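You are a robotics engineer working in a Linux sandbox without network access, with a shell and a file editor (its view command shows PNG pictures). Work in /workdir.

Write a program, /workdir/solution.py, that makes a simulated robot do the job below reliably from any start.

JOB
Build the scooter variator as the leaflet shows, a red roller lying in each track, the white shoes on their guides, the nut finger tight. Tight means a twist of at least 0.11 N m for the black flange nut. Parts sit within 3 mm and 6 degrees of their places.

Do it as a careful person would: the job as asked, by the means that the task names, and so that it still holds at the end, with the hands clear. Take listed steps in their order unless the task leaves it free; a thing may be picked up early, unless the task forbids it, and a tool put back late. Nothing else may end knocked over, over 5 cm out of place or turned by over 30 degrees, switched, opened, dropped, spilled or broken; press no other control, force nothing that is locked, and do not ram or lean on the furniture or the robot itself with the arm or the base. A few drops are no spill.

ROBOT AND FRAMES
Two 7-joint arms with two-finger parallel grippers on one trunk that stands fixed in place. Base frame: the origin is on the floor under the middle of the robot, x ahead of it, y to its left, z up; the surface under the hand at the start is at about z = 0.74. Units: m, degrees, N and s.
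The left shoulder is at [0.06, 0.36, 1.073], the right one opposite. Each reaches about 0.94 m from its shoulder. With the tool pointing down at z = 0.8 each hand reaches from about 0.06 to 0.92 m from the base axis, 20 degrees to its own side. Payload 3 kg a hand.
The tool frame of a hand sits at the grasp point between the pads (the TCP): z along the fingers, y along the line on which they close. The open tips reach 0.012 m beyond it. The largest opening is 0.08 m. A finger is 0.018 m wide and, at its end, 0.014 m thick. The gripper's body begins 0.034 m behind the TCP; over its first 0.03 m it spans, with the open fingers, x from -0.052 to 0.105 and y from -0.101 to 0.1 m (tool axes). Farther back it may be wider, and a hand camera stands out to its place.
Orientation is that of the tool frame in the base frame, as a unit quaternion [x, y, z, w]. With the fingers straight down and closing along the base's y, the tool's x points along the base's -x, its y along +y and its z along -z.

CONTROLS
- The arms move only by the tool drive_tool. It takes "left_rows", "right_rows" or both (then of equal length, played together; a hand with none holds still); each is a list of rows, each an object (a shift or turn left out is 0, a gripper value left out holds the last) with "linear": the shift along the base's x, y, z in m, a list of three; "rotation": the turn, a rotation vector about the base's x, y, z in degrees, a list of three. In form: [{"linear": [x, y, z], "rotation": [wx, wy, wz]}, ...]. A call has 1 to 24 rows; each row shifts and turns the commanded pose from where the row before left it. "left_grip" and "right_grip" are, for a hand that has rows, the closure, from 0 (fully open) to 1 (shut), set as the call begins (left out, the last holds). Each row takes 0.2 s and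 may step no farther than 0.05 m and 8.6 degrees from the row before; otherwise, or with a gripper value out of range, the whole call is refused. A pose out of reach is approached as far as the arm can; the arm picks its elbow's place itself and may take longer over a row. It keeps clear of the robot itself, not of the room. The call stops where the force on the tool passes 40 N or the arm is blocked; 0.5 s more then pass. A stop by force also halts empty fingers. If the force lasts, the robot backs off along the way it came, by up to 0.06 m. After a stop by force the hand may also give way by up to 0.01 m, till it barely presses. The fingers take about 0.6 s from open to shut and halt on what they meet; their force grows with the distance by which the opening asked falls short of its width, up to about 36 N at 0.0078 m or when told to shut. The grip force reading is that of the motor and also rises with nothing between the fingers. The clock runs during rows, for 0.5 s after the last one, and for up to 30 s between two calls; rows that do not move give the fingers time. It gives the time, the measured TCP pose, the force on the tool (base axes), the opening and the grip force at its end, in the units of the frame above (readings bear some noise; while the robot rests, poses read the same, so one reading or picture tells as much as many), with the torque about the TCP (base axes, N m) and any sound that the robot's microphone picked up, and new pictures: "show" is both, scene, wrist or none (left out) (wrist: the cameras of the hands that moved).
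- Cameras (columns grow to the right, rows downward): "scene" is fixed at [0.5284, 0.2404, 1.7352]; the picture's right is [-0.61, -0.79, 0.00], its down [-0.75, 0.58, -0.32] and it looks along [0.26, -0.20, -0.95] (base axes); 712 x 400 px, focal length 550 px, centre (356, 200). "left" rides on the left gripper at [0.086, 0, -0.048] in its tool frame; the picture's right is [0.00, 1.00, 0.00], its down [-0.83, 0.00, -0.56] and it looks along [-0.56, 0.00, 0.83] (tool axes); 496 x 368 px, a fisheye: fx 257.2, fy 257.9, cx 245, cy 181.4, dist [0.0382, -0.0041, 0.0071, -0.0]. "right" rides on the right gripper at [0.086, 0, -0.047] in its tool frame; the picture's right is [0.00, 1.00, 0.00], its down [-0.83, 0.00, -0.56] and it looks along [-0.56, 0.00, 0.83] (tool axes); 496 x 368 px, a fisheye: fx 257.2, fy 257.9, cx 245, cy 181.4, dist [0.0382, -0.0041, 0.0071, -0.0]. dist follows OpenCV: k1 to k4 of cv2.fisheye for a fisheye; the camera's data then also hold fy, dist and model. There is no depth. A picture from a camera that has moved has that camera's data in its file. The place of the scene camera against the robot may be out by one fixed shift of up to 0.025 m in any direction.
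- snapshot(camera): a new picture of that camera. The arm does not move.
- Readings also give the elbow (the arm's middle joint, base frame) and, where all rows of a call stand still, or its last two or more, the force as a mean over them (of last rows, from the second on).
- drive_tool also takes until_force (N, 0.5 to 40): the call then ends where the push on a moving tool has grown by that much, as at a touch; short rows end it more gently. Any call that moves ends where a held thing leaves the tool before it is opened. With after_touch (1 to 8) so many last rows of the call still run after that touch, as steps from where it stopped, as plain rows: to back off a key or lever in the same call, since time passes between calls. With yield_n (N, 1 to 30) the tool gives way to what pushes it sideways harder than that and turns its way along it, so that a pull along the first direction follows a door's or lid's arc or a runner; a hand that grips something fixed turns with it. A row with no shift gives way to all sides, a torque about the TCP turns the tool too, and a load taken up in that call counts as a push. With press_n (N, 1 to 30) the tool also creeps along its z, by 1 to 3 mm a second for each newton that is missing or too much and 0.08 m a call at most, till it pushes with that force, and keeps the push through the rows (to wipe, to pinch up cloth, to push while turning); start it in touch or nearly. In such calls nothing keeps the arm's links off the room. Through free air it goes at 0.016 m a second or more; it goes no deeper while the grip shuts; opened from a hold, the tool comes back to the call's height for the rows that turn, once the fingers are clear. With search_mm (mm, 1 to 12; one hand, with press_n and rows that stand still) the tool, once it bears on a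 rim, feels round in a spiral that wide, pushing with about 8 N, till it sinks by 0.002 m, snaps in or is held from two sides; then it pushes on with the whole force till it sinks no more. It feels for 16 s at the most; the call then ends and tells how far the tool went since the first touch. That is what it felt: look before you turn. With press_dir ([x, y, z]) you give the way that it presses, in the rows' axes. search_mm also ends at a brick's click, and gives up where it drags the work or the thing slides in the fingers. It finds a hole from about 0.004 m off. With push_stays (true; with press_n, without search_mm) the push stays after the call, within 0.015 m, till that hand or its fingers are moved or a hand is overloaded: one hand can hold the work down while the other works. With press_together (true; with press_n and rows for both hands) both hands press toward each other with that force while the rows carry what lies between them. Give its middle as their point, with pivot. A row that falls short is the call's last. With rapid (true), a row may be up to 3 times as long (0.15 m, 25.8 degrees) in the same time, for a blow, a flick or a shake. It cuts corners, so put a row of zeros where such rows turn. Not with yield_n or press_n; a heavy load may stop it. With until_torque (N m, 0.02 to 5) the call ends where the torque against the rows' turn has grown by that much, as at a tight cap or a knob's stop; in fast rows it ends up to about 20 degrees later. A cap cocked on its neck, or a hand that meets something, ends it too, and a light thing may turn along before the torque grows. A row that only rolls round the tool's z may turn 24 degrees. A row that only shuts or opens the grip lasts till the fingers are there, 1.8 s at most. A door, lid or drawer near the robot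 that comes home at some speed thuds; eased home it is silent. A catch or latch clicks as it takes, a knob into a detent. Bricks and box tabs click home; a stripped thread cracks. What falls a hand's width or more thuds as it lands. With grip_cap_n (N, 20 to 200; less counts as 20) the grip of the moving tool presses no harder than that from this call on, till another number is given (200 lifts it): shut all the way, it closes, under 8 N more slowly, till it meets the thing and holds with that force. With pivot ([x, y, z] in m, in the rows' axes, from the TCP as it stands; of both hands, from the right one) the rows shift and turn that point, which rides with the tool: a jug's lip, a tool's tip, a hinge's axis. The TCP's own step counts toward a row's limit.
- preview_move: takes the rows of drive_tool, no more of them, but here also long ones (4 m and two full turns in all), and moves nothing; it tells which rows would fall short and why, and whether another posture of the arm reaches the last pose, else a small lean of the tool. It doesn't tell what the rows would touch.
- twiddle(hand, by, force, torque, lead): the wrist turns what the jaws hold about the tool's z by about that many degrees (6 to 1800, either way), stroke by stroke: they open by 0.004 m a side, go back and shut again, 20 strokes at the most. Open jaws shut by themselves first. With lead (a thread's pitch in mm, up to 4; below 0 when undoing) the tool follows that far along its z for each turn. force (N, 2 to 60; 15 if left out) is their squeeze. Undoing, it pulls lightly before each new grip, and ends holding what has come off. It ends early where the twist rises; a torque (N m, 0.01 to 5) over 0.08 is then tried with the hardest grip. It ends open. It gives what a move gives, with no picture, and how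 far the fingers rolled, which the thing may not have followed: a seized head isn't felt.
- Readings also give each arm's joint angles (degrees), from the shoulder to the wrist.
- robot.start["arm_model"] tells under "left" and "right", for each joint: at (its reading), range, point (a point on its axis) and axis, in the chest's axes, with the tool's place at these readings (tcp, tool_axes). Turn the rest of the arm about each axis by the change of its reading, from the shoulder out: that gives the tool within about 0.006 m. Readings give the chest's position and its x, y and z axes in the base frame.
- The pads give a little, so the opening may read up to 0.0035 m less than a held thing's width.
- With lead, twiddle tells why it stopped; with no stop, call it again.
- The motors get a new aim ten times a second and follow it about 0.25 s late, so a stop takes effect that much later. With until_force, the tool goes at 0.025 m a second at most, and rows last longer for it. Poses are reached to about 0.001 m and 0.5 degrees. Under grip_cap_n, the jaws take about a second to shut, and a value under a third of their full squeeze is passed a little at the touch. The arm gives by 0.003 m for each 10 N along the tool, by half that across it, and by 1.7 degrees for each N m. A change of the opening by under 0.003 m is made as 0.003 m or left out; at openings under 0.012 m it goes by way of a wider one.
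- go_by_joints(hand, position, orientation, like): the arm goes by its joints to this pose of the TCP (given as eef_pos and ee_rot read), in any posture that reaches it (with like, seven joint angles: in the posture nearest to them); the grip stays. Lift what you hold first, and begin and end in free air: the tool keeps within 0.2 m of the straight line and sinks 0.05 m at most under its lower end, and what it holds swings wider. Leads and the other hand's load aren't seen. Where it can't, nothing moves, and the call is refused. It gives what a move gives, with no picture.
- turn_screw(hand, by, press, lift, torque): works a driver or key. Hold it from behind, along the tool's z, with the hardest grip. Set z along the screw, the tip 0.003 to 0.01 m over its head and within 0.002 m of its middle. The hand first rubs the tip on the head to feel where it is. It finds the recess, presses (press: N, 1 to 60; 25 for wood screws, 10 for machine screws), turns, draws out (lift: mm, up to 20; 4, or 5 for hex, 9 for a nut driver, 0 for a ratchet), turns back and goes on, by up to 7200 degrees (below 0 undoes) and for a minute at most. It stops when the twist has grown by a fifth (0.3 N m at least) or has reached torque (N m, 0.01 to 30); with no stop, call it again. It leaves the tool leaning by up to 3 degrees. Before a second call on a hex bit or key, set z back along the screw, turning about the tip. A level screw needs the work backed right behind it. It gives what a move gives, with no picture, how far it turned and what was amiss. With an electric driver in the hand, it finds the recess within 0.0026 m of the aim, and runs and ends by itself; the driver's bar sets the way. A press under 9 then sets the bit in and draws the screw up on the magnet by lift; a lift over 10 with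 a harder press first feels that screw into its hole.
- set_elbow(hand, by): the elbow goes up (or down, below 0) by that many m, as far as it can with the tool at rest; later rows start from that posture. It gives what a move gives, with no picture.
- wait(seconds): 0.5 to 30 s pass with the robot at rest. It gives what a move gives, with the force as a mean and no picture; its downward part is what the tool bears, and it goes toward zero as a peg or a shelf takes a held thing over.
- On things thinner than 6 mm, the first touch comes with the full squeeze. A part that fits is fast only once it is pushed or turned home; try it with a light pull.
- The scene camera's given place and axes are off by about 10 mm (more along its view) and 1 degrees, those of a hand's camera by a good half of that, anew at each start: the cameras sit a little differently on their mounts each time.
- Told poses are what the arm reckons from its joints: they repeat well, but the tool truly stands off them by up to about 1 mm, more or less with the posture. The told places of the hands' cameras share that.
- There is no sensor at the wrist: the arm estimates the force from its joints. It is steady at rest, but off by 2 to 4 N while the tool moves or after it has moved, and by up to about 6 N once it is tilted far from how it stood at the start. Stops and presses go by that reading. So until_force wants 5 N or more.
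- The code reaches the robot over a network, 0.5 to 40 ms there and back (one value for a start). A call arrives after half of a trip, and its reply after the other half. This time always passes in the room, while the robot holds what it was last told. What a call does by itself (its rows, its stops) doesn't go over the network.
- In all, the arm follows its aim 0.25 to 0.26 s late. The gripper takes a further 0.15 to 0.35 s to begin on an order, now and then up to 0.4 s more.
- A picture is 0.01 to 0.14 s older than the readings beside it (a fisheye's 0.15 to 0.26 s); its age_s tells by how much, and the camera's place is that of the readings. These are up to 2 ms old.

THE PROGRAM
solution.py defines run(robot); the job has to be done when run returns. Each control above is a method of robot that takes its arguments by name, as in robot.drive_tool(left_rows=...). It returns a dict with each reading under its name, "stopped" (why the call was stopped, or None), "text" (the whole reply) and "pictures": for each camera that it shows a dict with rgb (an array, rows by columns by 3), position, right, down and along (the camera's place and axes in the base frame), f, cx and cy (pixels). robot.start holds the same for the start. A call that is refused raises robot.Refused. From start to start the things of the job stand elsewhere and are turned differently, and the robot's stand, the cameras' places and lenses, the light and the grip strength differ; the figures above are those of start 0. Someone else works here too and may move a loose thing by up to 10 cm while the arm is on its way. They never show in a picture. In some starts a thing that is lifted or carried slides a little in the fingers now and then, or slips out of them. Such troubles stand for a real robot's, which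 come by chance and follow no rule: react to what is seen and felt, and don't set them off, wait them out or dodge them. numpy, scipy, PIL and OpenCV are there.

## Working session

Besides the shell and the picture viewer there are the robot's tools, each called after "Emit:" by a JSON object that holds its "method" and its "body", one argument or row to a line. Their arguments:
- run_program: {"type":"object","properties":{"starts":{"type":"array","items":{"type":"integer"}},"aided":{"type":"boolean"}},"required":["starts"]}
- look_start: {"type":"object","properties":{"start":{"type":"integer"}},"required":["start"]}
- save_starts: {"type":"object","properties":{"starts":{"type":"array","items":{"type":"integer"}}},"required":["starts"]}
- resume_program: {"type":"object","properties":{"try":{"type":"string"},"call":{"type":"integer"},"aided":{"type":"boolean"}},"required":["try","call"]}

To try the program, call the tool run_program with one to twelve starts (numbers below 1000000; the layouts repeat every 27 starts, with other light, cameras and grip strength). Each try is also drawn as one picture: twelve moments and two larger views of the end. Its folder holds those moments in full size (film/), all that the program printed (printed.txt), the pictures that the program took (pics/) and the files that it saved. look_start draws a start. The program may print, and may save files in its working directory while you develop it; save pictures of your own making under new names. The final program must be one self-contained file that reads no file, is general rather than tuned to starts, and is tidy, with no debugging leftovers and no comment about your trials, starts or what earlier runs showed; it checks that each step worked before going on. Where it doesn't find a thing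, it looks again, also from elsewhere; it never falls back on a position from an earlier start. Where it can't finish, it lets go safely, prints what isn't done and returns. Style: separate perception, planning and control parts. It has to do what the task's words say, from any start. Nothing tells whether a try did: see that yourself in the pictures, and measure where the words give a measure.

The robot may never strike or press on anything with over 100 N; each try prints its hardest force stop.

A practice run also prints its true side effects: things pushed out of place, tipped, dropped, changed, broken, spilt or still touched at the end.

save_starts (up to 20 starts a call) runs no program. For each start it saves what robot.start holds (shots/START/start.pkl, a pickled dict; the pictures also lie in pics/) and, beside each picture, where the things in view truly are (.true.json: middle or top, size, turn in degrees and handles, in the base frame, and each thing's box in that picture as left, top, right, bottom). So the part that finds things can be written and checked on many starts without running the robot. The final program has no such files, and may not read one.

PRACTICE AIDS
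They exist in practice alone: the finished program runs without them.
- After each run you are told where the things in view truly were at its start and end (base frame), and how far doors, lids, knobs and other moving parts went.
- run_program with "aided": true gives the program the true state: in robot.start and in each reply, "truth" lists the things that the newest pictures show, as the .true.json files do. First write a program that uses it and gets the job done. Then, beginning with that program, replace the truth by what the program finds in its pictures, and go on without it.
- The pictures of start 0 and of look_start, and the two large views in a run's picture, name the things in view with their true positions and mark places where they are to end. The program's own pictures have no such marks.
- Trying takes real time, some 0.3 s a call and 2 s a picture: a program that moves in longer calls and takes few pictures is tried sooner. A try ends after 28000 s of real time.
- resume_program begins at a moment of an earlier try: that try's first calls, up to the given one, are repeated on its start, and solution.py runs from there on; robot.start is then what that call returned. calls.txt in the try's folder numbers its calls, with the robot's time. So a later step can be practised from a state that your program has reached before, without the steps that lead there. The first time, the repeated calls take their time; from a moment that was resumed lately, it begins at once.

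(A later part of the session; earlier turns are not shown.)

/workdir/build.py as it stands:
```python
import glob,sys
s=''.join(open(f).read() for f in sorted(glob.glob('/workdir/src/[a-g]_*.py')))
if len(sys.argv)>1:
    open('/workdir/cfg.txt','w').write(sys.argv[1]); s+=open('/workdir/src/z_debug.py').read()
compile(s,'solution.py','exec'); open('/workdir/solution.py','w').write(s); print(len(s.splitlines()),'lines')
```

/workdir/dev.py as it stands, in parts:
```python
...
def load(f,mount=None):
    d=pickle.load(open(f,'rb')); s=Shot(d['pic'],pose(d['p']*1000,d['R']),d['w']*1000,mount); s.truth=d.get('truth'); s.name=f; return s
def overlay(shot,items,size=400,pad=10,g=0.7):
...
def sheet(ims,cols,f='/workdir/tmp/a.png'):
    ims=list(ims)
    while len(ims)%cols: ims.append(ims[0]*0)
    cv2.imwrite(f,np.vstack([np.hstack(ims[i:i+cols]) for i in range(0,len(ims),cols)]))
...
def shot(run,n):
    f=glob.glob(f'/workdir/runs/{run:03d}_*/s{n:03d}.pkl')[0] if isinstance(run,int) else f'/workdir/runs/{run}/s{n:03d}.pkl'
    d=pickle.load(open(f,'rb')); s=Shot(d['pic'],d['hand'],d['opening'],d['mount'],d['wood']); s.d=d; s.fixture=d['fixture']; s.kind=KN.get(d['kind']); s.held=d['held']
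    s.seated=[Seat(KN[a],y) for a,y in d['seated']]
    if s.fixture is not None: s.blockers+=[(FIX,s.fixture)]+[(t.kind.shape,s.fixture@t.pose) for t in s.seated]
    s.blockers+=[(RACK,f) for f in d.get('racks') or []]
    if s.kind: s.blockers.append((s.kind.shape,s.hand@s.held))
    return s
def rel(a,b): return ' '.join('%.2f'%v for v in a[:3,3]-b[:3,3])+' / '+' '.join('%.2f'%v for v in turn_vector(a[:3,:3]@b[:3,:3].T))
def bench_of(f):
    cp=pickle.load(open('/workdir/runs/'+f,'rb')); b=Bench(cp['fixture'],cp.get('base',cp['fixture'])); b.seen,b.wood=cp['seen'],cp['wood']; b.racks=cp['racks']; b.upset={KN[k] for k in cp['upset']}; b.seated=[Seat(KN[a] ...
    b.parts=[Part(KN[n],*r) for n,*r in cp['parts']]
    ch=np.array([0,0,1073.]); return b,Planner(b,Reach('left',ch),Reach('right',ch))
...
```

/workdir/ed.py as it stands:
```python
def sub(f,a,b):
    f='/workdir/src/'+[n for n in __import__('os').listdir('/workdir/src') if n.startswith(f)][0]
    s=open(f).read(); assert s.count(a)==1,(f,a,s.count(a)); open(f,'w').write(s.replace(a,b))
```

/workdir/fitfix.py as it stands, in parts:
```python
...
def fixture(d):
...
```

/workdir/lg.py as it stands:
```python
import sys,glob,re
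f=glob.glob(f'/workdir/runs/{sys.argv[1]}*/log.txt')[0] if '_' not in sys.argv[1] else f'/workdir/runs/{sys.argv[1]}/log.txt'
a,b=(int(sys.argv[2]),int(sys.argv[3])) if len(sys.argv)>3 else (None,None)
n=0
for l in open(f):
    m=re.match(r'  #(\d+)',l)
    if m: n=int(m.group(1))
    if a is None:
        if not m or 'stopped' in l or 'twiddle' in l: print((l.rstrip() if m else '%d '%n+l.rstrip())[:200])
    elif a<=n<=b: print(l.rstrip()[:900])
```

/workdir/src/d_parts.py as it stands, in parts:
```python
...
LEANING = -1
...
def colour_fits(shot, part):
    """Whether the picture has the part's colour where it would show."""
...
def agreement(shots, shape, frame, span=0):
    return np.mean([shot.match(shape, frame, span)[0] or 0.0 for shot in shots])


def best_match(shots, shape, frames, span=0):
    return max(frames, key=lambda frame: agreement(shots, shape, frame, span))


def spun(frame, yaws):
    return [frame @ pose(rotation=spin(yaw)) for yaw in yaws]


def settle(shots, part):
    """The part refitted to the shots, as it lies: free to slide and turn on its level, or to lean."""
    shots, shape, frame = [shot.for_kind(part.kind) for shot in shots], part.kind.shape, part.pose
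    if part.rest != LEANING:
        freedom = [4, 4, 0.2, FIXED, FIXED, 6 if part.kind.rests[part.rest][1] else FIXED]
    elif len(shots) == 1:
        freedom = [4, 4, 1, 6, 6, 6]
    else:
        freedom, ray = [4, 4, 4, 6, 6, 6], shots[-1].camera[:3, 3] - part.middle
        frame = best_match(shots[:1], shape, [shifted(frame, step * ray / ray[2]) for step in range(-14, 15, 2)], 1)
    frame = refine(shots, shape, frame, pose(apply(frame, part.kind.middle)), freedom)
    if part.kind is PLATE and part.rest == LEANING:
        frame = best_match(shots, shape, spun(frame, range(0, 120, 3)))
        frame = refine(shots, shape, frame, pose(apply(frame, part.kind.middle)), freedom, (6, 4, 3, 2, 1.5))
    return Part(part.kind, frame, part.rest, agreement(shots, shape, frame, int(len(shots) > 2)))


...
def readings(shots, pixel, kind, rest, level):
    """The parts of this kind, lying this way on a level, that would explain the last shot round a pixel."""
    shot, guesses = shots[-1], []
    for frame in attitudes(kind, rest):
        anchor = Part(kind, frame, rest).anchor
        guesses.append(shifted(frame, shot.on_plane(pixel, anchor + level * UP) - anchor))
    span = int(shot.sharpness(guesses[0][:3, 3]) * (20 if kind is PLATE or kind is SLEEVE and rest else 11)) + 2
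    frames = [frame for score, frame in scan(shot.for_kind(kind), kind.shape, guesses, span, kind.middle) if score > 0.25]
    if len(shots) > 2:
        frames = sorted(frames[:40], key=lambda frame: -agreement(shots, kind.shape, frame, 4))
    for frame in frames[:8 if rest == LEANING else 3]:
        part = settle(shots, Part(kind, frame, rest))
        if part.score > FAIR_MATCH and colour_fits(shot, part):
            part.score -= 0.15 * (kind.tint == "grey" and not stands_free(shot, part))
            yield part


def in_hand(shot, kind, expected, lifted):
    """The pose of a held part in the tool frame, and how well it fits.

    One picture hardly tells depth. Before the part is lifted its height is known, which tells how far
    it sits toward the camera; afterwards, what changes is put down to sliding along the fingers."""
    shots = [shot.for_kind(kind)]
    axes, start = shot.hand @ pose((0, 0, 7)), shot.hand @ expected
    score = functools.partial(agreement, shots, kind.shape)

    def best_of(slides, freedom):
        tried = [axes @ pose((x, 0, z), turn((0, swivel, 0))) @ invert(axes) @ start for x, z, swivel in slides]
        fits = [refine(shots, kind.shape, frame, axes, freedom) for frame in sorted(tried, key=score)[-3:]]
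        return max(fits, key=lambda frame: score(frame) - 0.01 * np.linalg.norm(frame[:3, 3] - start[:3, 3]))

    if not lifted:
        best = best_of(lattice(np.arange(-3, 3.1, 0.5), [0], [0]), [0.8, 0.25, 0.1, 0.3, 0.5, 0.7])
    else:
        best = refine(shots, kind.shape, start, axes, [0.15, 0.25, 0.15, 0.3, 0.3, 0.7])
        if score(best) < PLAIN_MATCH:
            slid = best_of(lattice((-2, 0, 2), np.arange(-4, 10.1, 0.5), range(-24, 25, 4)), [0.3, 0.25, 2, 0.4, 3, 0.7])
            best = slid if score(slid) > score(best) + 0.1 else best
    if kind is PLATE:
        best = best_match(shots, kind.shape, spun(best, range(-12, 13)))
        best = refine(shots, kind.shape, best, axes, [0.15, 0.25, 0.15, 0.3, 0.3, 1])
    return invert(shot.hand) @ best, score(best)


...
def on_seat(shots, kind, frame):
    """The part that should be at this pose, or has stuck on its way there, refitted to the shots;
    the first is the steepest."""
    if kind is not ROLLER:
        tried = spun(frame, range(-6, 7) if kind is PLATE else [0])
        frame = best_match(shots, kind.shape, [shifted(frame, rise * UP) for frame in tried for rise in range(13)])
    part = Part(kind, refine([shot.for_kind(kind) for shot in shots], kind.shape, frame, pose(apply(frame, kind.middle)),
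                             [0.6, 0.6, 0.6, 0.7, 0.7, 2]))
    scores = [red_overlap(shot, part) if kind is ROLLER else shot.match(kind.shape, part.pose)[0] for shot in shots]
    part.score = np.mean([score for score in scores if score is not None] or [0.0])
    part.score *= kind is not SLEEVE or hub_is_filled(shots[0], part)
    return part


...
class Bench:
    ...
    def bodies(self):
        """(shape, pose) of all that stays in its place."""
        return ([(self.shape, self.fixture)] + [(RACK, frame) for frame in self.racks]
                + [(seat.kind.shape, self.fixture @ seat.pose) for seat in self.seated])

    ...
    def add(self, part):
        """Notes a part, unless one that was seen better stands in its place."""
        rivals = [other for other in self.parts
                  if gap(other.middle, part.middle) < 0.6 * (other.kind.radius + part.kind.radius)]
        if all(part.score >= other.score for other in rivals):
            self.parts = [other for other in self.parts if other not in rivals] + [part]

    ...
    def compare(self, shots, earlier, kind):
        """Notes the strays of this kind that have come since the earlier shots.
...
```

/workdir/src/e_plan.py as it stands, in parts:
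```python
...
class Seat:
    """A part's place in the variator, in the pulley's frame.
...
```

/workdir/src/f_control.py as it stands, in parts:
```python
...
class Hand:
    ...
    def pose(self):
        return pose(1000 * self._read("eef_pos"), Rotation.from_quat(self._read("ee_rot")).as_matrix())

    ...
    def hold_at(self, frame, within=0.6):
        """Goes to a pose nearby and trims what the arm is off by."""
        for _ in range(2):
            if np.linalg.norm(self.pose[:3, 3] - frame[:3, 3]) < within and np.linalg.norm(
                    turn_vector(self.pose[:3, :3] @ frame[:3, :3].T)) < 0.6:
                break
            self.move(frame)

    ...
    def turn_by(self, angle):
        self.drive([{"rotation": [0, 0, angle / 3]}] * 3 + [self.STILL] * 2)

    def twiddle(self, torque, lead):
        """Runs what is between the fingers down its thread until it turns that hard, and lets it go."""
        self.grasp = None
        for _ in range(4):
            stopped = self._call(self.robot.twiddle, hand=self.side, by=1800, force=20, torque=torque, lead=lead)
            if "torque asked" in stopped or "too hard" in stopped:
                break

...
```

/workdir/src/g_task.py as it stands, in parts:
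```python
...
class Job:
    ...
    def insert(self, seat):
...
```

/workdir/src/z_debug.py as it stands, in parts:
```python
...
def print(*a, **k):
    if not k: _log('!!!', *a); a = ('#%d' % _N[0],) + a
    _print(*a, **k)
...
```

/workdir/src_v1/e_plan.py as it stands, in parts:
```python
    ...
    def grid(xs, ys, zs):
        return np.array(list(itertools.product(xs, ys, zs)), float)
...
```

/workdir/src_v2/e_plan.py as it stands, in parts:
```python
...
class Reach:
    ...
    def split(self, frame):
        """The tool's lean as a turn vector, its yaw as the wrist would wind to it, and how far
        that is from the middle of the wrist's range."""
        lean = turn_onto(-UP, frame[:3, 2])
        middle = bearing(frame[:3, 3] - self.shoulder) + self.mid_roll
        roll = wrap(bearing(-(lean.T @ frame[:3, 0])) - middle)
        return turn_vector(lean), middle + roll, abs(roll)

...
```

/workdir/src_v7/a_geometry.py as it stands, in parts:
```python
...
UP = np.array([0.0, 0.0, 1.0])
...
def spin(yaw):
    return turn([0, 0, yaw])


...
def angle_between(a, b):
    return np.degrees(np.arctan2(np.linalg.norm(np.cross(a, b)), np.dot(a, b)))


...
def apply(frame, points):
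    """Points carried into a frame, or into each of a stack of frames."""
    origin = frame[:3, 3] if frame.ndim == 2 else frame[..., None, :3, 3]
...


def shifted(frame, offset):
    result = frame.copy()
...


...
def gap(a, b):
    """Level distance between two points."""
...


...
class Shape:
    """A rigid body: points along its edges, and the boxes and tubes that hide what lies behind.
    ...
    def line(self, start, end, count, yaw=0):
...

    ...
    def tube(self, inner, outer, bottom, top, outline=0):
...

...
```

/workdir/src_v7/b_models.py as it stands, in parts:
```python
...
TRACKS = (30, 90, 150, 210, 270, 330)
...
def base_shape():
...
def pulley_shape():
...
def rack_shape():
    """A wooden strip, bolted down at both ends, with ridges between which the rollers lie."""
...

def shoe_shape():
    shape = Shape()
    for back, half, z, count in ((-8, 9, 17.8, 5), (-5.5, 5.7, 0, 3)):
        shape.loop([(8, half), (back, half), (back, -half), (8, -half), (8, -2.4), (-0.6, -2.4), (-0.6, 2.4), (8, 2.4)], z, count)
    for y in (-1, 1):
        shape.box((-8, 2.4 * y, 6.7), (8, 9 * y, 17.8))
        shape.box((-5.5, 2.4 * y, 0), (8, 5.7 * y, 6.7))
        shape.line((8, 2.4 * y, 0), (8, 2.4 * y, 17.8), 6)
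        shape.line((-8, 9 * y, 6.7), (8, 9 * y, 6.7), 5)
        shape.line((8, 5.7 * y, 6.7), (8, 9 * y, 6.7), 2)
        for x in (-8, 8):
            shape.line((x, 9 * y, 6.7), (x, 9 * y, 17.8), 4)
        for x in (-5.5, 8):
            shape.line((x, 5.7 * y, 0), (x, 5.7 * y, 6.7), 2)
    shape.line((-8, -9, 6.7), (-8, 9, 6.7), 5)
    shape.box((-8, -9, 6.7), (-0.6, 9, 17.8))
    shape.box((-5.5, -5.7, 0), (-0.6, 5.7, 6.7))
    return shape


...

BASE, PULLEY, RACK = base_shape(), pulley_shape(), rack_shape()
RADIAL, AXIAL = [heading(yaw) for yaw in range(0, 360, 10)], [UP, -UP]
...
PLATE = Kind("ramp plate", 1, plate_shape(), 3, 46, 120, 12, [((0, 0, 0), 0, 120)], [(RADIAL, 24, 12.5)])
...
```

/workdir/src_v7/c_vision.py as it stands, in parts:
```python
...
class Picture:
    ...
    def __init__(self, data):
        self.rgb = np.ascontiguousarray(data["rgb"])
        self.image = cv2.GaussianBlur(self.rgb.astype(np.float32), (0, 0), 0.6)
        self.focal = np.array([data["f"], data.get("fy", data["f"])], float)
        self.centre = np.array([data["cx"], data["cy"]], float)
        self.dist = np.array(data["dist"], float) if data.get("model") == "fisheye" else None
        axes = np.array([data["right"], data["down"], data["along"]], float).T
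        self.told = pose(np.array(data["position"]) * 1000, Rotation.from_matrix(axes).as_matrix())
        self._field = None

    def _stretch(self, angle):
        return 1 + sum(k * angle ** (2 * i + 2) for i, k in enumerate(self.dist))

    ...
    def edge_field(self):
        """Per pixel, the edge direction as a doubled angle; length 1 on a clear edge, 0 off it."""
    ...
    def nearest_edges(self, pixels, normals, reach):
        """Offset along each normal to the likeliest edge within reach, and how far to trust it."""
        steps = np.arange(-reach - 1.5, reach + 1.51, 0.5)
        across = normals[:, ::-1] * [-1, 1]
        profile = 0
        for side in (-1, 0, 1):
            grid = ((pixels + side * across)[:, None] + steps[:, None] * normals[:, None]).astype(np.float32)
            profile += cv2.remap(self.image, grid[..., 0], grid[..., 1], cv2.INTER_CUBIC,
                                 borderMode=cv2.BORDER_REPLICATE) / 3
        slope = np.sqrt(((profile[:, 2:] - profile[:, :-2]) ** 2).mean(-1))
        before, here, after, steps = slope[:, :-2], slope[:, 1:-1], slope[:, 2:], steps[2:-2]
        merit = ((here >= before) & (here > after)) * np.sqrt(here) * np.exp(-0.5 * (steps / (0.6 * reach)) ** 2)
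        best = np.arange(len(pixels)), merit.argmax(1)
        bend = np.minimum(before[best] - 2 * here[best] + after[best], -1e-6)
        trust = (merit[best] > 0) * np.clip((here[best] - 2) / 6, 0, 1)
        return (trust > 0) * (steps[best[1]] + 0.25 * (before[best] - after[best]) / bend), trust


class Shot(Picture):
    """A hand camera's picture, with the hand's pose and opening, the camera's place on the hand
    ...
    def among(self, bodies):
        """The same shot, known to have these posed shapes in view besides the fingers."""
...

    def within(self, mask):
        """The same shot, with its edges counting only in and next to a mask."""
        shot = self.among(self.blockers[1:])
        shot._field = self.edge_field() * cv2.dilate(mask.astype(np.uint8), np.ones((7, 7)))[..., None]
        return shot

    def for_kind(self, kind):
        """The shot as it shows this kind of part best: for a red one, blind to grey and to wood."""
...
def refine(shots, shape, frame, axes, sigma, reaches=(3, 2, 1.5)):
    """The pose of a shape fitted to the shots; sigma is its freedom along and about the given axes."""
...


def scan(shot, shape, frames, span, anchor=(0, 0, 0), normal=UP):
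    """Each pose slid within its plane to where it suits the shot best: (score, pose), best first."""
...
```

View /workdir/tmp/a.png

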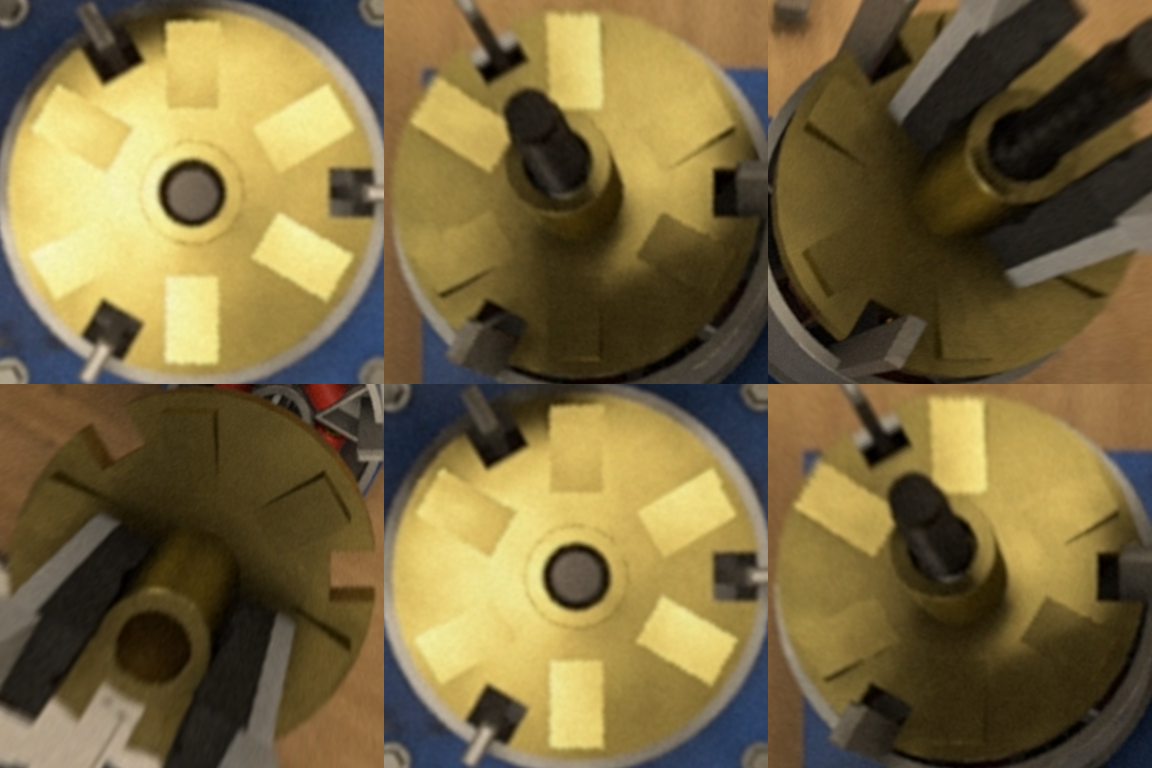

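```bash
cd /workdir && cat > t38.py <<'E'
from dev import *
import re,sys
def bump(r0=21,r1=42,w=6.5,h=2.75):
    sh=Shape()
    for yaw in TRACKS:
        for y in (-w,w): sh.line((r0,y,3),(r1,y,3+h),8,yaw)
    sh.tube(0,11.9,3,15); return sh
R=bump()
yaws=np.arange(-8,8.1,1)
out=[]
for f in sorted(sum([glob.glob(f'runs/{r}_*/s*.pkl') for r in ('025','037','038','039')],[])):
    d=pickle.load(open(f,'rb')); run=f.split('/')[1]; n=int(f[-7:-4])
    seated=[a for a,_ in d['seated']]
    if d['kind']=='ramp plate' and d['hand'][0,3]>770 and abs(d['hand'][1,3]-60)<5: tag='held'
    elif 'ramp plate' in seated and d['kind'] is None and gap(d['hand'][:3,3],(785,60))<60 and 'nut' not in seated: tag='seat%d'%seated.count('shoe')+('g' if d['opening']<30 else '')
    else: continue
    s=shot(run,n); fx=refine([s],FIX,s.fixture,s.fixture@pose((0,0,50)),[1,1,0.7,0.15,0.15,0.3])
    fr=s.hand@s.held if s.kind else shifted(fx@Seat(PLATE).pose,-0.7*UP)
    a=np.array([agreement([s],PLATE.shape,g) for g in spun(fr,yaws)]); b=np.array([agreement([s],R,g) for g in spun(fr,yaws)])
    def pk(v):
        k=v.argmax(); o=v[abs(yaws-yaws[k])>2.5].max(); return '%3d %.2f'%(yaws[k],v[k]-o)
    print(run,n,tag,'| notch',pk(a),'| ramps',pk(b),'| both',pk(a+0.5*b))
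E
python t38.py | awk '{print}' | cut -c1-100 | awk 'NR%1==0' | grep -v -e seat2 -e seat3 | tail -70
```

```text
025_start10 213 held | notch   0 0.12 | ramps   0 0.24 | both   0 0.26
025_start10 215 held | notch   0 0.11 | ramps   0 0.25 | both   0 0.29
025_start10 219 held | notch   0 0.13 | ramps   0 0.24 | both   0 0.25
025_start10 225 seat0 | notch   0 0.12 | ramps   0 0.18 | both   0 0.21
025_start10 227 seat0 | notch   0 0.21 | ramps   0 0.59 | both   0 0.50
025_start10 229 seat0 | notch   0 0.09 | ramps   0 0.34 | both   0 0.26
025_start10 251 seat1 | notch  -1 0.02 | ramps   0 0.33 | both   0 0.21
025_start11 214 held | notch   0 0.11 | ramps   0 0.25 | both   0 0.28
025_start11 216 held | notch   1 0.11 | ramps   0 0.30 | both   0 0.28
025_start11 219 held | notch   0 0.16 | ramps   0 0.28 | both   0 0.32
025_start11 226 seat0 | notch   0 0.08 | ramps   1 0.19 | both   0 0.18
025_start11 228 seat0 | notch   0 0.19 | ramps   0 0.60 | both   0 0.49
025_start11 230 seat0 | notch   0 0.08 | ramps   0 0.34 | both   0 0.25
025_start11 265 seat1 | notch   0 0.06 | ramps   0 0.28 | both   0 0.20
025_start8 220 held | notch   1 0.10 | ramps   0 0.16 | both   1 0.17
025_start8 222 held | notch   1 0.10 | ramps   0 0.17 | both   1 0.15
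025_start8 226 held | notch   1 0.12 | ramps   0 0.18 | both   0 0.23
025_start8 233 seat0 | notch   0 0.10 | ramps   1 0.13 | both   0 0.19
025_start8 235 seat0 | notch   0 0.21 | ramps   0 0.57 | both   0 0.53
025_start8 237 seat0 | notch   0 0.10 | ramps   0 0.36 | both   0 0.29
025_start8 257 seat1 | notch   0 0.06 | ramps   0 0.31 | both   0 0.21
025_start9 230 held | notch   0 0.15 | ramps   0 0.26 | both   0 0.32
025_start9 232 held | notch  -1 0.10 | ramps   0 0.27 | both   0 0.30
025_start9 235 held | notch  -1 0.09 | ramps   0 0.22 | both   0 0.25
025_start9 241 seat0 | notch   0 0.11 | ramps   0 0.23 | both   0 0.23
025_start9 243 seat0 | notch   0 0.20 | ramps   0 0.47 | both   0 0.45
025_start9 245 seat0 | notch   1 0.09 | ramps   0 0.41 | both   0 0.30
025_start9 266 seat1 | notch   0 0.07 | ramps   0 0.20 | both   0 0.17
037_start39 226 held | notch   0 0.16 | ramps   0 0.25 | both   0 0.31
037_start39 228 held | notch   0 0.11 | ramps   0 0.26 | both   0 0.24
037_start39 232 held | notch   0 0.18 | ramps   0 0.23 | both   0 0.30
037_start39 238 seat0 | notch   0 0.12 | ramps   0 0.19 | both   0 0.21
037_start39 240 seat0 | notch   0 0.24 | ramps   0 0.50 | both   0 0.49
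037_start39 242 seat0 | notch   0 0.07 | ramps   0 0.34 | both   0 0.25
037_start39 275 seat1 | notch   1 0.03 | ramps   0 0.24 | both   0 0.17
038_start39 229 held | notch   0 0.15 | ramps   0 0.23 | both   0 0.28
038_start39 231 held | notch   0 0.11 | ramps   0 0.26 | both   0 0.25
038_start39 234 held | notch   0 0.13 | ramps   0 0.29 | both   0 0.27
038_start39 240 seat0 | notch   4 0.10 | ramps   3 0.09 | both   4 0.16
038_start39 242 seat0 | notch   4 0.17 | ramps   4 0.34 | both   4 0.36
038_start39 244 seat0 | notch   4 0.09 | ramps   3 0.22 | both   4 0.27
038_start39 252 seat0 | notch   2 0.21 | ramps   2 0.43 | both   2 0.44
038_start39 254 seat0 | notch   2 0.09 | ramps   2 0.33 | both   2 0.25
038_start39 262 seat0 | notch   2 0.23 | ramps   2 0.45 | both   2 0.46
038_start39 264 seat0 | notch   2 0.10 | ramps   2 0.37 | both   2 0.28
038_start39 272 seat0 | notch   0 0.24 | ramps   0 0.46 | both   0 0.48
038_start39 274 seat0 | notch   0 0.09 | ramps   0 0.36 | both   0 0.27
038_start39 276 seat0 | notch   0 0.21 | ramps   0 0.46 | both   0 0.44
038_start39 278 seat0 | notch  -1 0.06 | ramps   0 0.33 | both   0 0.26
038_start39 311 seat1 | notch   0 0.04 | ramps   0 0.19 | both   0 0.13
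039_start39 228 held | notch  -8 0.01 | ramps  -8 0.04 | both  -8 0.03
039_start39 230 held | notch   0 0.10 | ramps   0 0.24 | both   0 0.22
039_start39 234 held | notch   0 0.15 | ramps   0 0.22 | both   0 0.26
039_start39 241 seat0 | notch  -5 0.08 | ramps  -5 0.10 | both  -5 0.13
039_start39 243 seat0 | notch  -4 0.15 | ramps  -4 0.43 | both  -4 0.39
039_start39 245 seat0 | notch  -4 0.10 | ramps  -4 0.36 | both  -4 0.29
039_start39 249 seat0g | notch  -4 0.07 | ramps  -4 0.09 | both  -4 0.11
039_start39 251 seat0g | notch   0 0.07 | ramps   1 0.08 | both   0 0.12
039_start39 253 seat0g | notch   0 0.06 | ramps   1 0.15 | both   0 0.11
039_start39 255 seat0g | notch   4 0.06 | ramps   4 0.12 | both   4 0.12
039_start39 260 seat0 | notch   0 0.22 | ramps   0 0.47 | both   0 0.46
039_start39 262 seat0 | notch   0 0.08 | ramps   0 0.36 | both   0 0.26
039_start39 264 seat0 | notch   0 0.21 | ramps   0 0.42 | both   0 0.42
039_start39 266 seat0 | notch   0 0.08 | ramps   0 0.35 | both   0 0.26
```

```bash
cd /workdir && python lg.py 039_start39 226 231 | cut -c1-120; cat > /tmp/e.py <<'E'
import sys; sys.path.insert(0,'/workdir')
from ed import sub
sub('b','''def shoe_shape():''','''def ramps_shape():
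    """The faint edges of the ramps pressed into the plate, and the hub that may hide them."""
    shape = Shape("gold")
    for yaw, y in itertools.product(TRACKS, (-6.5, 6.5)):
        shape.line((21, y, 3), (42, y, 5.7), 8, yaw)
    shape.tube(0, 11.9, 3, 15)
    return shape


def shoe_shape():''')
sub('b','''BASE, PULLEY, RACK = base_shape(), pulley_shape(), rack_shape()''','''BASE, PULLEY, RACK, RAMPS = base_shape(), pulley_shape(), rack_shape(), ramps_shape()''')
sub('d','''def spun(frame, yaws):
    return [frame @ pose(rotation=spin(yaw)) for yaw in yaws]
''','''def best_turn(shots, frame, yaws):
    """The plate's pose, turned by the one of these angles that suits its notches and its ramps best."""
    return max((frame @ pose(rotation=spin(yaw)) for yaw in yaws),
               key=lambda turned: agreement(shots, PLATE.shape, turned) + agreement(shots, RAMPS, turned) / 2)
''')
sub('d','''best_match(shots, shape, spun(frame, range(0, 120, 3)))''','''best_turn(shots, frame, range(0, 120, 2))''')
sub('d','''        best = best_match(shots, kind.shape, spun(best, range(-12, 13)))
        best = refine(shots, kind.shape, best, axes, [0.15, 0.25, 0.15, 0.3, 0.3, 1])
''','''        best = refine(shots, kind.shape, best_turn(shots, best, range(-15, 16)), axes, [0.15, 0.25, 0.15, 0.3, 0.3, 0.7])
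''')
sub('d','''        tried = spun(frame, range(-6, 7) if kind is PLATE else [0])
        frame = best_match(shots, kind.shape, [shifted(frame, rise * UP) for frame in tried for rise in range(13)])
''','''        frame = best_match(shots, kind.shape, [shifted(frame, rise * UP) for rise in range(-1, 13)])
    if kind is PLATE:
        frame = best_turn(shots, frame, range(-6, 7))
''')
sub('g','''                for _ in range(4):
                    hand.turn_by(''','''                for _ in range(2):
                    hand.turn_by(''')
E
python /tmp/e.py; python t36.py 025 032 033 037 038 039; cat > /tmp/t.py <<'E'
from dev import *
for n in (249,251,253,255):
    s=shot('039_start39',n); fx=refine([s],FIX,s.fixture,s.fixture@pose((0,0,50)),[1,1,0.7,0.15,0.15,0.3]); p=on_seat([s],PLATE,fx@Seat(PLATE).pose); print(n,rel(p.pose,fx@Seat(PLATE).pose),p.score)
for n in (228,230,234):
    s=shot('039_start39',n); h,sc=in_hand(s,PLATE,s.held,True); print(n,rel(h,s.held),sc)
E
PYTHONPATH=. python /tmp/t.py
```

```text
  #226 l 24 | 751.8 16.3 851.7 F 0.4 -0.9 -0.4 w23.7
  #227 l 5 | 785.9 58.2 858.9 F -0.1 -0.1 1.0 w23.7
  #228 l 1 show=wrist | 785.9 58.2 859.3 F -0.5 -0.5 0.3 w23.7
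 in hand -0.1 -0.1 3.9 / 0.2 0.1 2.9 0.66 true -0.5 1.0 5.2 yaw 27
 fixture 0.4 0.1 -0.1 / -0.1 -0.0 0.0 0.80
  #229 l 3 til_force=7 | 785.7 59.7 849.8 F 0.3 -0.7 0.5 w23.7
  #230 l 1 show=wrist | 785.7 59.7 850.1 F 0.4 -0.8 0.5 w23.7
 in hand -0.0 0.0 0.0 / 0.0 -0.1 0.0 0.65 true -0.3 0.7 4.4 yaw 26
 fixture 0.3 0.2 0.0 / -0.1 -0.0 0.0 0.79
  #231 l 2 | 785.4 58.4 847.2 F 0.0 0.6 0.4 w23.7
032_start32 [59] sleeve 0 0.39 0.53 -0.35 -0.14 -1.30 / 0.10 -0.17 -0.00
('sleeve', 1) 13 13 score 0.4885714054107666 z -1.302307177529201 -1.074025556272204 twist 0.0 0.0 rest 0.0
('sleeve', 2) 20 16 score 0.650088906288147 z -0.968877713846723 0.13302711032361003 twist 0.0 0.0 rest 0.0
('ramp plate', 1) 12 12 score 0.7169963121414185 z -1.0249688323885948 -0.6637251576632934 twist -4.167248783550924 3.5367599886574794 rest 0.0
('ramp plate', 2) 21 12 score 0.7544836103916168 z -1.1322670017384553 -0.7674586636678669 twist -0.2158356056036581 0.4657288926640959 rest 0.3162919953465462
('shoe', 1) 33 33 score 0.6103560328483582 z -1.284272215818305 0.8672621228686239 twist -0.9274554541709676 0.9646274395593082 rest 0.0
('shoe', 2) 54 37 score 0.7084883153438568 z -1.4085678431678161 0.7015676587554935 twist -0.692185201124488 0.5231207542901188 rest 0.21150660514831543Traceback (most recent call last):
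  File "/tmp/t.py", line 1, in <module>
    from dev import *
  File "/workdir/dev.py", line 2, in <module>
    exec(''.join(open(f).read() for f in sorted(glob.glob('/workdir/src/[a-g]_*.py'))))
    ~~~~^^^^^^^^^^^^^^^^^^^^^^^^^^^^^^^^^^^^^^^^^^^^^^^^^^^^^^^^^^^^^^^^^^^^^^^^^^^^^^^
  File "<string>", line 10, in <module>
ModuleNotFoundError: No module named 'cv2'
```

```bash
cd /workdir && cp /tmp/t.py t39.py && python t39.py && python - <<'E'
from ed import sub
sub('e','self.kind.middle) < 2.2','self.kind.middle) < 2.5')
E
cat t32.py; python t32.py 035_start36:281:287:289:ram; python lg.py 035_start36 281 300 | cut -c1-200
```

```text
249 -0.29 -0.38 -0.98 / -0.02 0.12 -4.45 0.7732143402099609
251 -0.21 -0.31 -0.89 / -0.03 0.18 0.09 0.7520630955696106
253 -0.19 -0.29 -0.88 / -0.05 0.16 0.11 0.7420373558998108
255 -0.13 -0.32 -0.89 / -0.03 0.17 3.79 0.7559905648231506
228 -0.10 -0.08 3.92 / 0.21 0.09 2.86 0.6602698564529419
230 -0.02 0.01 0.02 / 0.04 -0.05 0.03 0.6446746587753296
234 -0.02 -0.03 0.00 / -0.01 0.01 0.04 0.7631246447563171
import sys
from dev import *
# t32.py RUN:cp:top:side:kind ...   (cp = checkpoint with refs)
ims=[]
for a in sys.argv[1:]:
    run,cp,n0,n1,k=a.split(':'); kind=[x for x in KINDS if x.name.startswith(k)][0]
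    b,P=bench_of(f'{run}/cp{int(cp):03d}.pkl'); c=pickle.load(open(f'runs/{run}/cp{int(cp):03d}.pkl','rb')); b.upset.add(kind)
    refs=[Shot.__new__(Shot) for _ in c['refs']]
    for s,d in zip(refs,c['refs']): s.__dict__.update(d)
    S=[shot(run,int(n)).among(b.bodies()) for n in (n0,n1)]
    for s in S: s.hand=b.fixture@invert(refine([s],b.shape,b.fixture,b.fixture@pose((0,0,50)),[1,1,.7,.15,.15,.3]))@s.hand
    t0=time.time(); b.compare(S,refs,kind); st=[p for p in b.parts if p.stray]
    print(a,'%.0fs'%(time.time()-t0),[(p.rest,p.middle.round(1),round(p.score,2),round(angle_between(p.pose[:3,2],UP))) for p in st],[t['centre'] for t in S[0].d['truth'] or [] if k[:3] in t['name'] and kind.count==1])
    for s in S: ims.append(overlay(s,[(p.kind.shape,p.pose) for p in st] or [(b.shape,b.fixture)],300,pad=30))
    if st:
        t0=time.time(); m=P.next_move(st,STEPS[KINDS.index(kind)][-1])
        print('   plan %.0fs'%(time.time()-t0),m and (m[0].side,m[2].pose[:3,2].round(2),m[2].tilt,m[2].width,m[3] and (m[3][1].rest,m[3][1].middle.round())))
sheet(ims,4)
035_start36:281:287:289:ram 6s [] [[0.777, 0.05, 0.822]]
  #282 l 3 left_grip=0.48 | 783.7 61.1 860.8 F -1.9 -1.8 0.7 w41.8
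  #283 l 2 | 783.3 60.7 890.6 F -1.4 0.3 -0.3 w41.8
  #284 l 22 left_grip=0.0 | 758.9 23.1 887.6 F -0.8 -1.1 2.4 w79.7
  #285 l 1 show=wrist | 758.9 23.1 887.6 F -0.8 -1.0 2.4 w79.7
inspect 783.8 61.1 860.8 230
known:
  #286 l 3 left_grip=0.0 | 760.1 23.4 875.1 F -2.1 -0.8 3.5 w79.7
  #287 l 1 show=wrist | 760.1 23.5 875.3 F -2.0 -0.8 3.5 w79.7
 fixture -0.0 0.3 0.2 / -0.0 0.0 -0.2 0.38
  #288 l 9 left_grip=0.0 | 780.1 47.7 858.0 F -1.0 -0.6 -0.7 w79.7
  #289 l 1 show=wrist | 780.1 47.7 857.9 F -1.0 -0.6 -0.6 w79.7
 fixture -0.5 0.1 0.2 / -0.1 0.0 -0.1 0.69
 evidence ramp plate 0 2 0.18
 seen nothing
compared
known:
=== fit ramp plate 0 call 289 clock 541.6
  #290 l 14 left_grip=0.0 | 832.2 48.3 918.6 F -3.1 -1.4 1.5 w79.7
  #291 l 1 show=wrist | 832.2 48.3 918.8 F -2.9 -1.3 1.6 w79.7
inspect 875.2 60.4 740.5 260
known:
  #292 l 8 left_grip=0.0 | 601.7 49.1 918.0 F -0.8 -1.2 2.5 w79.7
  #293 l 1 show=wrist | 601.8 49.4 917.7 F -0.7 -1.1 2.5 w79.7
inspect 645.2 60.4 740.5 260
known:
  #294 l 15 left_grip=0.0 | 834.2 -39.9 918.5 F -2.3 0.1 2.1 w79.7
  #295 l 1 show=wrist | 834.0 -40.2 918.6 F -2.3 0.0 2.2 w79.7
inspect 875.2 -59.6 740.5 260
known:
  #296 l 8 left_grip=0.0 | 830.7 184.8 917.4 F -3.2 -0.6 1.4 w79.7
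  #297 l 1 show=wrist | 830.6 184.6 917.8 F -3.2 -0.4 1.3 w79.7
inspect 875.2 180.4 740.5 260
known:
  #298 l 11 left_grip=0.0 | 600.1 -55.4 917.8 F -0.9 0.2 2.2 w79.7
  #299 l 1 show=wrist | 600.1 -55.5 917.9 F -0.8 0.2 2.2 w79.7
inspect 645.2 -59.6 740.5 260
known:
  #300 l 8 left_grip=0.0 | 599.7 185.0 918.8 F -2.1 -1.2 3.2 w79.7
```

View /workdir/tmp/a.png

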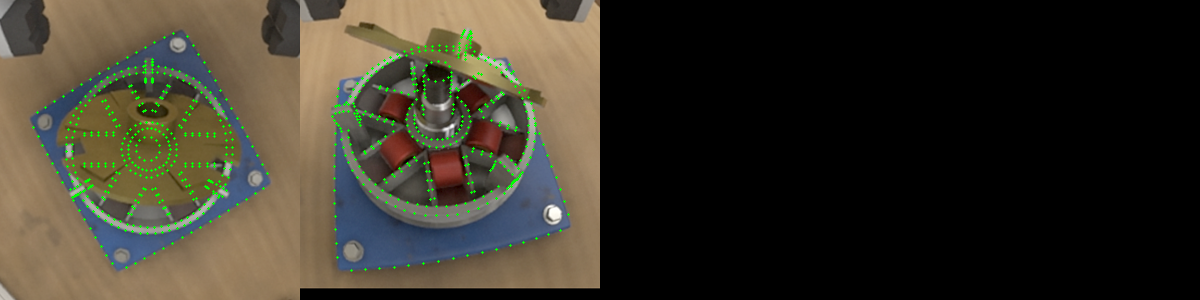

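```bash
cd /workdir && cat > t40.py <<'E'
import sys
from dev import *
import dev
run,cp,n0,n1='035_start36',281,287,289; kind=PLATE
b,P=bench_of(f'{run}/cp{int(cp):03d}.pkl'); c=pickle.load(open(f'runs/{run}/cp{int(cp):03d}.pkl','rb')); b.upset.add(kind)
refs=[Shot.__new__(Shot) for _ in c['refs']]
for s,d in zip(refs,c['refs']): s.__dict__.update(d)
S=[shot(run,int(n)).among(b.bodies()) for n in (n0,n1)]
old=dev.settle; ims=[]
def settle2(shots,part):
    r=old(shots,part)
    if part.rest==LEANING: print(part.middle,round(angle_between(part.pose[:3,2],UP)),'->',r.middle,round(angle_between(r.pose[:3,2],UP)),[round(agreement([s],PLATE.shape,r.pose),2) for s in shots],colour_fits(shots[-1],r)); ims.append((r.score,[overlay(s,[(PLATE.shape,r.pose)],300) for s in shots]))
    return r
dev.settle=settle2
b.compare(S,refs,kind)
sheet(sum([i for _,i in sorted(ims,key=lambda t:-t[0])[:4]],[]),4)
E
python t40.py
```

```text
[784.59  52.52 827.47] 64 -> [784.52  51.34 823.89] 63 [np.float64(0.09), np.float64(0.16)] True
[783.96  53.47 827.47] 54 -> [781.82  54.02 816.5 ] 53 [np.float64(0.15), np.float64(0.25)] True
```

View /workdir/tmp/a.png

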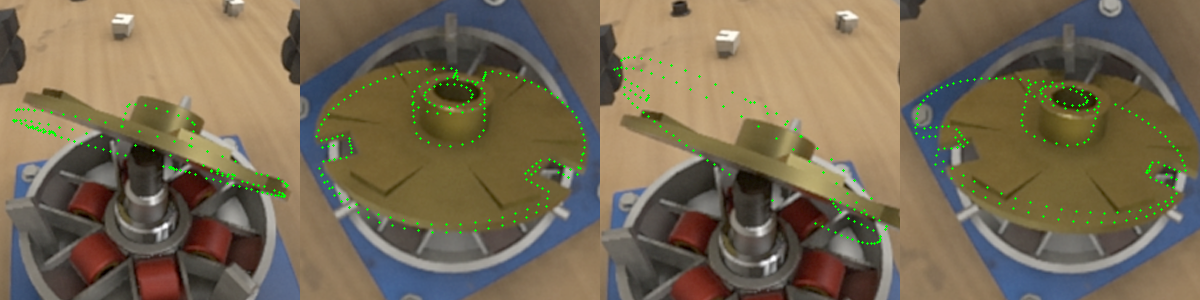

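```bash
cd /workdir && grep -n "compared" -B12 runs/033*/log.txt runs/034*/log.txt runs/035*/log.txt | grep -E "evidence ramp|seen|wrist" | awk '{print $1,$2,$3,$4,$5,$6,$7,$8,$9,$10}' | cut -c1-120 | grep -B2 -A1 "evidence ramp" | head -70; ls runs/033*/cp*.pkl runs/035*/cp*.pkl | tr '\n' ' ' | sed 's/runs\///g; s/.pkl//g'
```

```text
runs/033_start34/log.txt-393- #277 l 1 show=wrist | 760.2 22.9 876.8 F
runs/033_start34/log.txt-398- #281 l 1 show=wrist | 779.8 48.3 859.7 F
runs/033_start34/log.txt-400- evidence ramp plate 0 2 0.34   
runs/033_start34/log.txt-464- #322 l 1 show=wrist | 709.6 -33.0 890.3 F
--
runs/033_start35/log.txt-397- #278 l 1 show=wrist | 760.3 20.9 883.7 F
runs/033_start35/log.txt-400- #280 l 1 show=wrist | 780.8 52.6 866.4 F
runs/033_start35/log.txt-402- evidence ramp plate 0 2 0.30   
runs/033_start35/log.txt-426- #295 l 1 show=wrist | 746.4 4.2 896.8 F
runs/033_start35/log.txt-430- #297 l 1 show=wrist | 762.0 21.3 883.6 F
runs/033_start35/log.txt-433- #299 l 1 show=wrist | 781.0 53.0 866.7 F
runs/033_start35/log.txt-435- evidence ramp plate 0 2 0.30   
runs/033_start35/log.txt-436- seen nothing       
runs/033_start35/log.txt-562- #370 l 1 show=wrist | 762.6 22.8 884.1 F
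runs/033_start35/log.txt-565- #372 l 1 show=wrist | 781.1 52.7 866.2 F
runs/033_start35/log.txt-567- evidence ramp plate 0 2 0.31   
runs/033_start35/log.txt-568- seen nothing       
--
runs/033_start36/log.txt-365- #252 l 1 show=wrist | 760.0 23.5 875.1 F
runs/033_start36/log.txt-368- #254 l 1 show=wrist | 780.2 48.1 858.6 F
runs/033_start36/log.txt-370- evidence ramp plate 0 2 0.34   
runs/033_start36/log.txt-411- #283 l 1 show=wrist | 758.9 23.6 888.4 F
runs/033_start36/log.txt-415- #285 l 1 show=wrist | 760.0 22.5 875.1 F
runs/033_start36/log.txt-418- #287 l 1 show=wrist | 780.7 48.1 858.3 F
runs/033_start36/log.txt-420- evidence ramp plate 0 2 0.15   
runs/033_start36/log.txt-421- seen nothing       
runs/033_start36/log.txt-550- #361 l 1 show=wrist | 760.6 23.8 874.8 F
runs/033_start36/log.txt-553- #363 l 1 show=wrist | 780.5 46.8 858.9 F
runs/033_start36/log.txt-555- evidence ramp plate 0 2 0.15   
runs/033_start36/log.txt-556- seen nothing       
--
runs/033_start37/log.txt-379- #264 l 1 show=wrist | 757.4 23.2 886.6 F
runs/033_start37/log.txt-382- #266 l 1 show=wrist | 779.2 51.2 866.7 F
runs/033_start37/log.txt-384- evidence ramp plate 0 2 0.32   
runs/033_start37/log.txt-408- #281 l 1 show=wrist | 741.5 -1.6 898.3 F
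runs/033_start37/log.txt-412- #283 l 1 show=wrist | 758.7 21.8 885.6 F
runs/033_start37/log.txt-415- #285 l 1 show=wrist | 780.7 51.4 868.2 F
runs/033_start37/log.txt-417- evidence ramp plate 0 2 0.33   
runs/034_start35/log.txt-5- #297 l 1 show=wrist | 745.9 2.4 896.3 F
runs/034_start35/log.txt-9- #299 l 1 show=wrist | 762.7 21.3 883.9 F
runs/034_start35/log.txt-12- #301 l 1 show=wrist | 781.2 52.4 866.1 F
runs/034_start35/log.txt-14- evidence ramp plate 0 2 0.30   
runs/034_start35/log.txt-15- seen ramp plate -1 762.5 -9.1 777.5 0.56 true
--
runs/035_start36/log.txt-9- #287 l 1 show=wrist | 760.1 23.5 875.3 F
runs/035_start36/log.txt-12- #289 l 1 show=wrist | 780.1 47.7 857.9 F
runs/035_start36/log.txt-14- evidence ramp plate 0 2 0.18   
runs/035_start36/log.txt-15- seen nothing       
runs/035_start36/log.txt-143- #362 l 1 show=wrist | 760.1 24.8 875.0 F
runs/035_start36/log.txt-146- #364 l 1 show=wrist | 780.3 46.9 858.8 F
runs/035_start36/log.txt-148- evidence ramp plate 0 2 0.18   
runs/035_start36/log.txt-149- seen ramp plate -1 785.1 61.6 814.6 0.78 true
033_start34/cp041 033_start34/cp052 033_start34/cp061 033_start34/cp134 033_start34/cp152 033_start34/cp171 033_start34/cp190 033_start34/cp210 033_start34/cp233 033_start34/cp257 033_start34/cp269 033_start34/cp281 033_start34/cp308 033_start34/cp318 033_start34/cp326 033_start34/cp353 033_start34/cp399 033_start34/cp444 033_start34/cp455 033_start34/cp465 033_start34/cp492 033_start34/cp502 033_start35/cp041 033_start35/cp052 033_start35/cp060 033_start35/cp129 033_start35/cp149 033_start35/cp167 033_start35/cp186 033_start35/cp207 033_start35/cp230 033_start35/cp259 033_start35/cp270 033_start35/cp280 033_start35/cp291 033_start35/cp299 033_start35/cp362 033_start35/cp372 033_start36/cp041 033_start36/cp052 033_start36/cp060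 033_start36/cp093 033_start36/cp112 033_start36/cp132 033_start36/cp152 033_start36/cp172 033_start36/cp196 033_start36/cp231 033_start36/cp244 033_start36/cp254 033_start36/cp279 033_start36/cp287 033_start36/cp353 033_start36/cp363 033_start37/cp041 033_start37/cp052 033_start37/cp060 033_start37/cp114 033_start37/cp134 033_start37/cp155 033_start37/cp173 033_start37/cp192 033_start37/cp215 033_start37/cp239 033_start37/cp256 033_start37/cp266 033_start37/cp277 033_start37/cp285 033_start37/cp329 033_start37/cp347 033_start37/cp367 033_start37/cp406 035_start36/cp281 035_start36/cp289 035_start36/cp354 035_start36/cp364 
```

```bash
cd /workdir && C="033_start35:291:297:299:ram 033_start35:362:370:372:ram 033_start36:279:285:287:ram 033_start36:353:361:363:ram 035_start36:281:287:289:ram 035_start36:354:362:364:ram"; echo "$C" > tmp/cases; python t32.py $C | grep -v plan; python - <<'E'
from ed import sub
sub('d','''    frames = [frame for score, frame in scan(shot.for_kind(kind), kind.shape, guesses, span, kind.middle) if score > 0.25]
''','''    frames = [frame for score, frame in scan(shot.for_kind(kind), kind.shape, guesses, span, kind.middle)
              if score > (0.1 if rest == LEANING else 0.25)]
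''')
sub('d','''    frame = refine(shots, shape, frame, pose(apply(frame, part.kind.middle)), freedom)
    if part.kind is PLATE and part.rest == LEANING:
        frame = best_turn(shots, frame, range(0, 120, 2))
        frame = refine(shots, shape, frame, pose(apply(frame, part.kind.middle)), freedom, (6, 4, 3, 2, 1.5))
''','''    for reaches in ((16, 12, 8), (6, 4)) if part.kind is PLATE and part.rest == LEANING else ():
        frame = refine(shots, shape, frame, pose(apply(frame, part.kind.middle)), freedom, reaches)
        frame = best_turn(shots, frame, range(0, 120, 2))
    frame = refine(shots, shape, frame, pose(apply(frame, part.kind.middle)), freedom)
''')
sub('c','''        shot._field = self.edge_field() * cv2.dilate(mask.astype(np.uint8), np.ones((7, 7)))[..., None]
''','''        shot._near = cv2.dilate(mask.astype(np.uint8), np.ones((7, 7)))
        shot._field = self.edge_field() * shot._near[..., None]
''')
sub('c','''        self._field = None

    def _stretch''','''        self._field = None
        self._near = np.ones(self.rgb.shape[:2], np.uint8)

    def _stretch''')
sub('c','''        slope = np.sqrt(((profile[:, 2:] - profile[:, :-2]) ** 2).mean(-1))
''','''        slope = np.sqrt(((profile[:, 2:] - profile[:, :-2]) ** 2).mean(-1))
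        slope *= cv2.remap(self._near, grid[:, 1:-1, 0], grid[:, 1:-1, 1], cv2.INTER_NEAREST)
''')
E
echo; python t32.py $C | grep -v plan
```

```text
033_start35:291:297:299:ram 17s [(-1, array([762.4,  -9.1, 777.5]), np.float64(0.57), 52)] [[0.761, -0.014, 0.781]]
033_start35:362:370:372:ram 17s [(-1, array([762.6,  -9.1, 777.4]), np.float64(0.6), 52)] [[0.761, -0.014, 0.781]]
033_start36:279:285:287:ram 8s [(-1, array([779.6,  53.2, 818.8]), np.float64(0.54), 52)] [[0.777, 0.05, 0.822]]
033_start36:353:361:363:ram 17s [(-1, array([784.6,  61.6, 815.5]), np.float64(0.79), 28)] [[0.783, 0.059, 0.82]]
035_start36:281:287:289:ram 5s [] [[0.777, 0.05, 0.822]]
035_start36:354:362:364:ram 16s [(-1, array([785. ,  61.6, 814.6]), np.float64(0.78), 26)] [[0.784, 0.059, 0.819]]

033_start35:291:297:299:ram 26s [(-1, array([762.4,  -9.1, 777.5]), np.float64(0.58), 53)] [[0.761, -0.014, 0.781]]
033_start35:362:370:372:ram 26s [(-1, array([762.6,  -9.1, 777.4]), np.float64(0.6), 53)] [[0.761, -0.014, 0.781]]
033_start36:279:285:287:ram 29s [(-1, array([779.6,  53.2, 818.8]), np.float64(0.55), 52)] [[0.777, 0.05, 0.822]]
033_start36:353:361:363:ram 29s [(-1, array([784.6,  61.6, 815.5]), np.float64(0.79), 28)] [[0.783, 0.059, 0.82]]
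035_start36:281:287:289:ram 29s [(-1, array([779.6,  53.2, 818.9]), np.float64(0.58), 52)] [[0.777, 0.05, 0.822]]
035_start36:354:362:364:ram 29s [(-1, array([785. ,  61.6, 814.6]), np.float64(0.78), 26)] [[0.784, 0.059, 0.819]]
```

```bash
cd /workdir && timeout 550 python t20.py 025 032 033 037 2>&1 | tail -15 | cut -c1-200; python build.py "{'drops':{'sho':2,'nut':1,'sle':1},'p':0.7,'late':0.6,'seed':5,'attempts':3}"
```

```text
IndexError: list index out of range
"""

The above exception was the direct cause of the following exception:

Traceback (most recent call last):
  File "/workdir/t20.py", line 20, in <module>
    for l in Pool(2).map(job,sys.argv[1:],1): print(l)
             ~~~~~~~~~~~^^^^^^^^^^^^^^^^^^^^
IndexError: list index out of range
2331 lines
```

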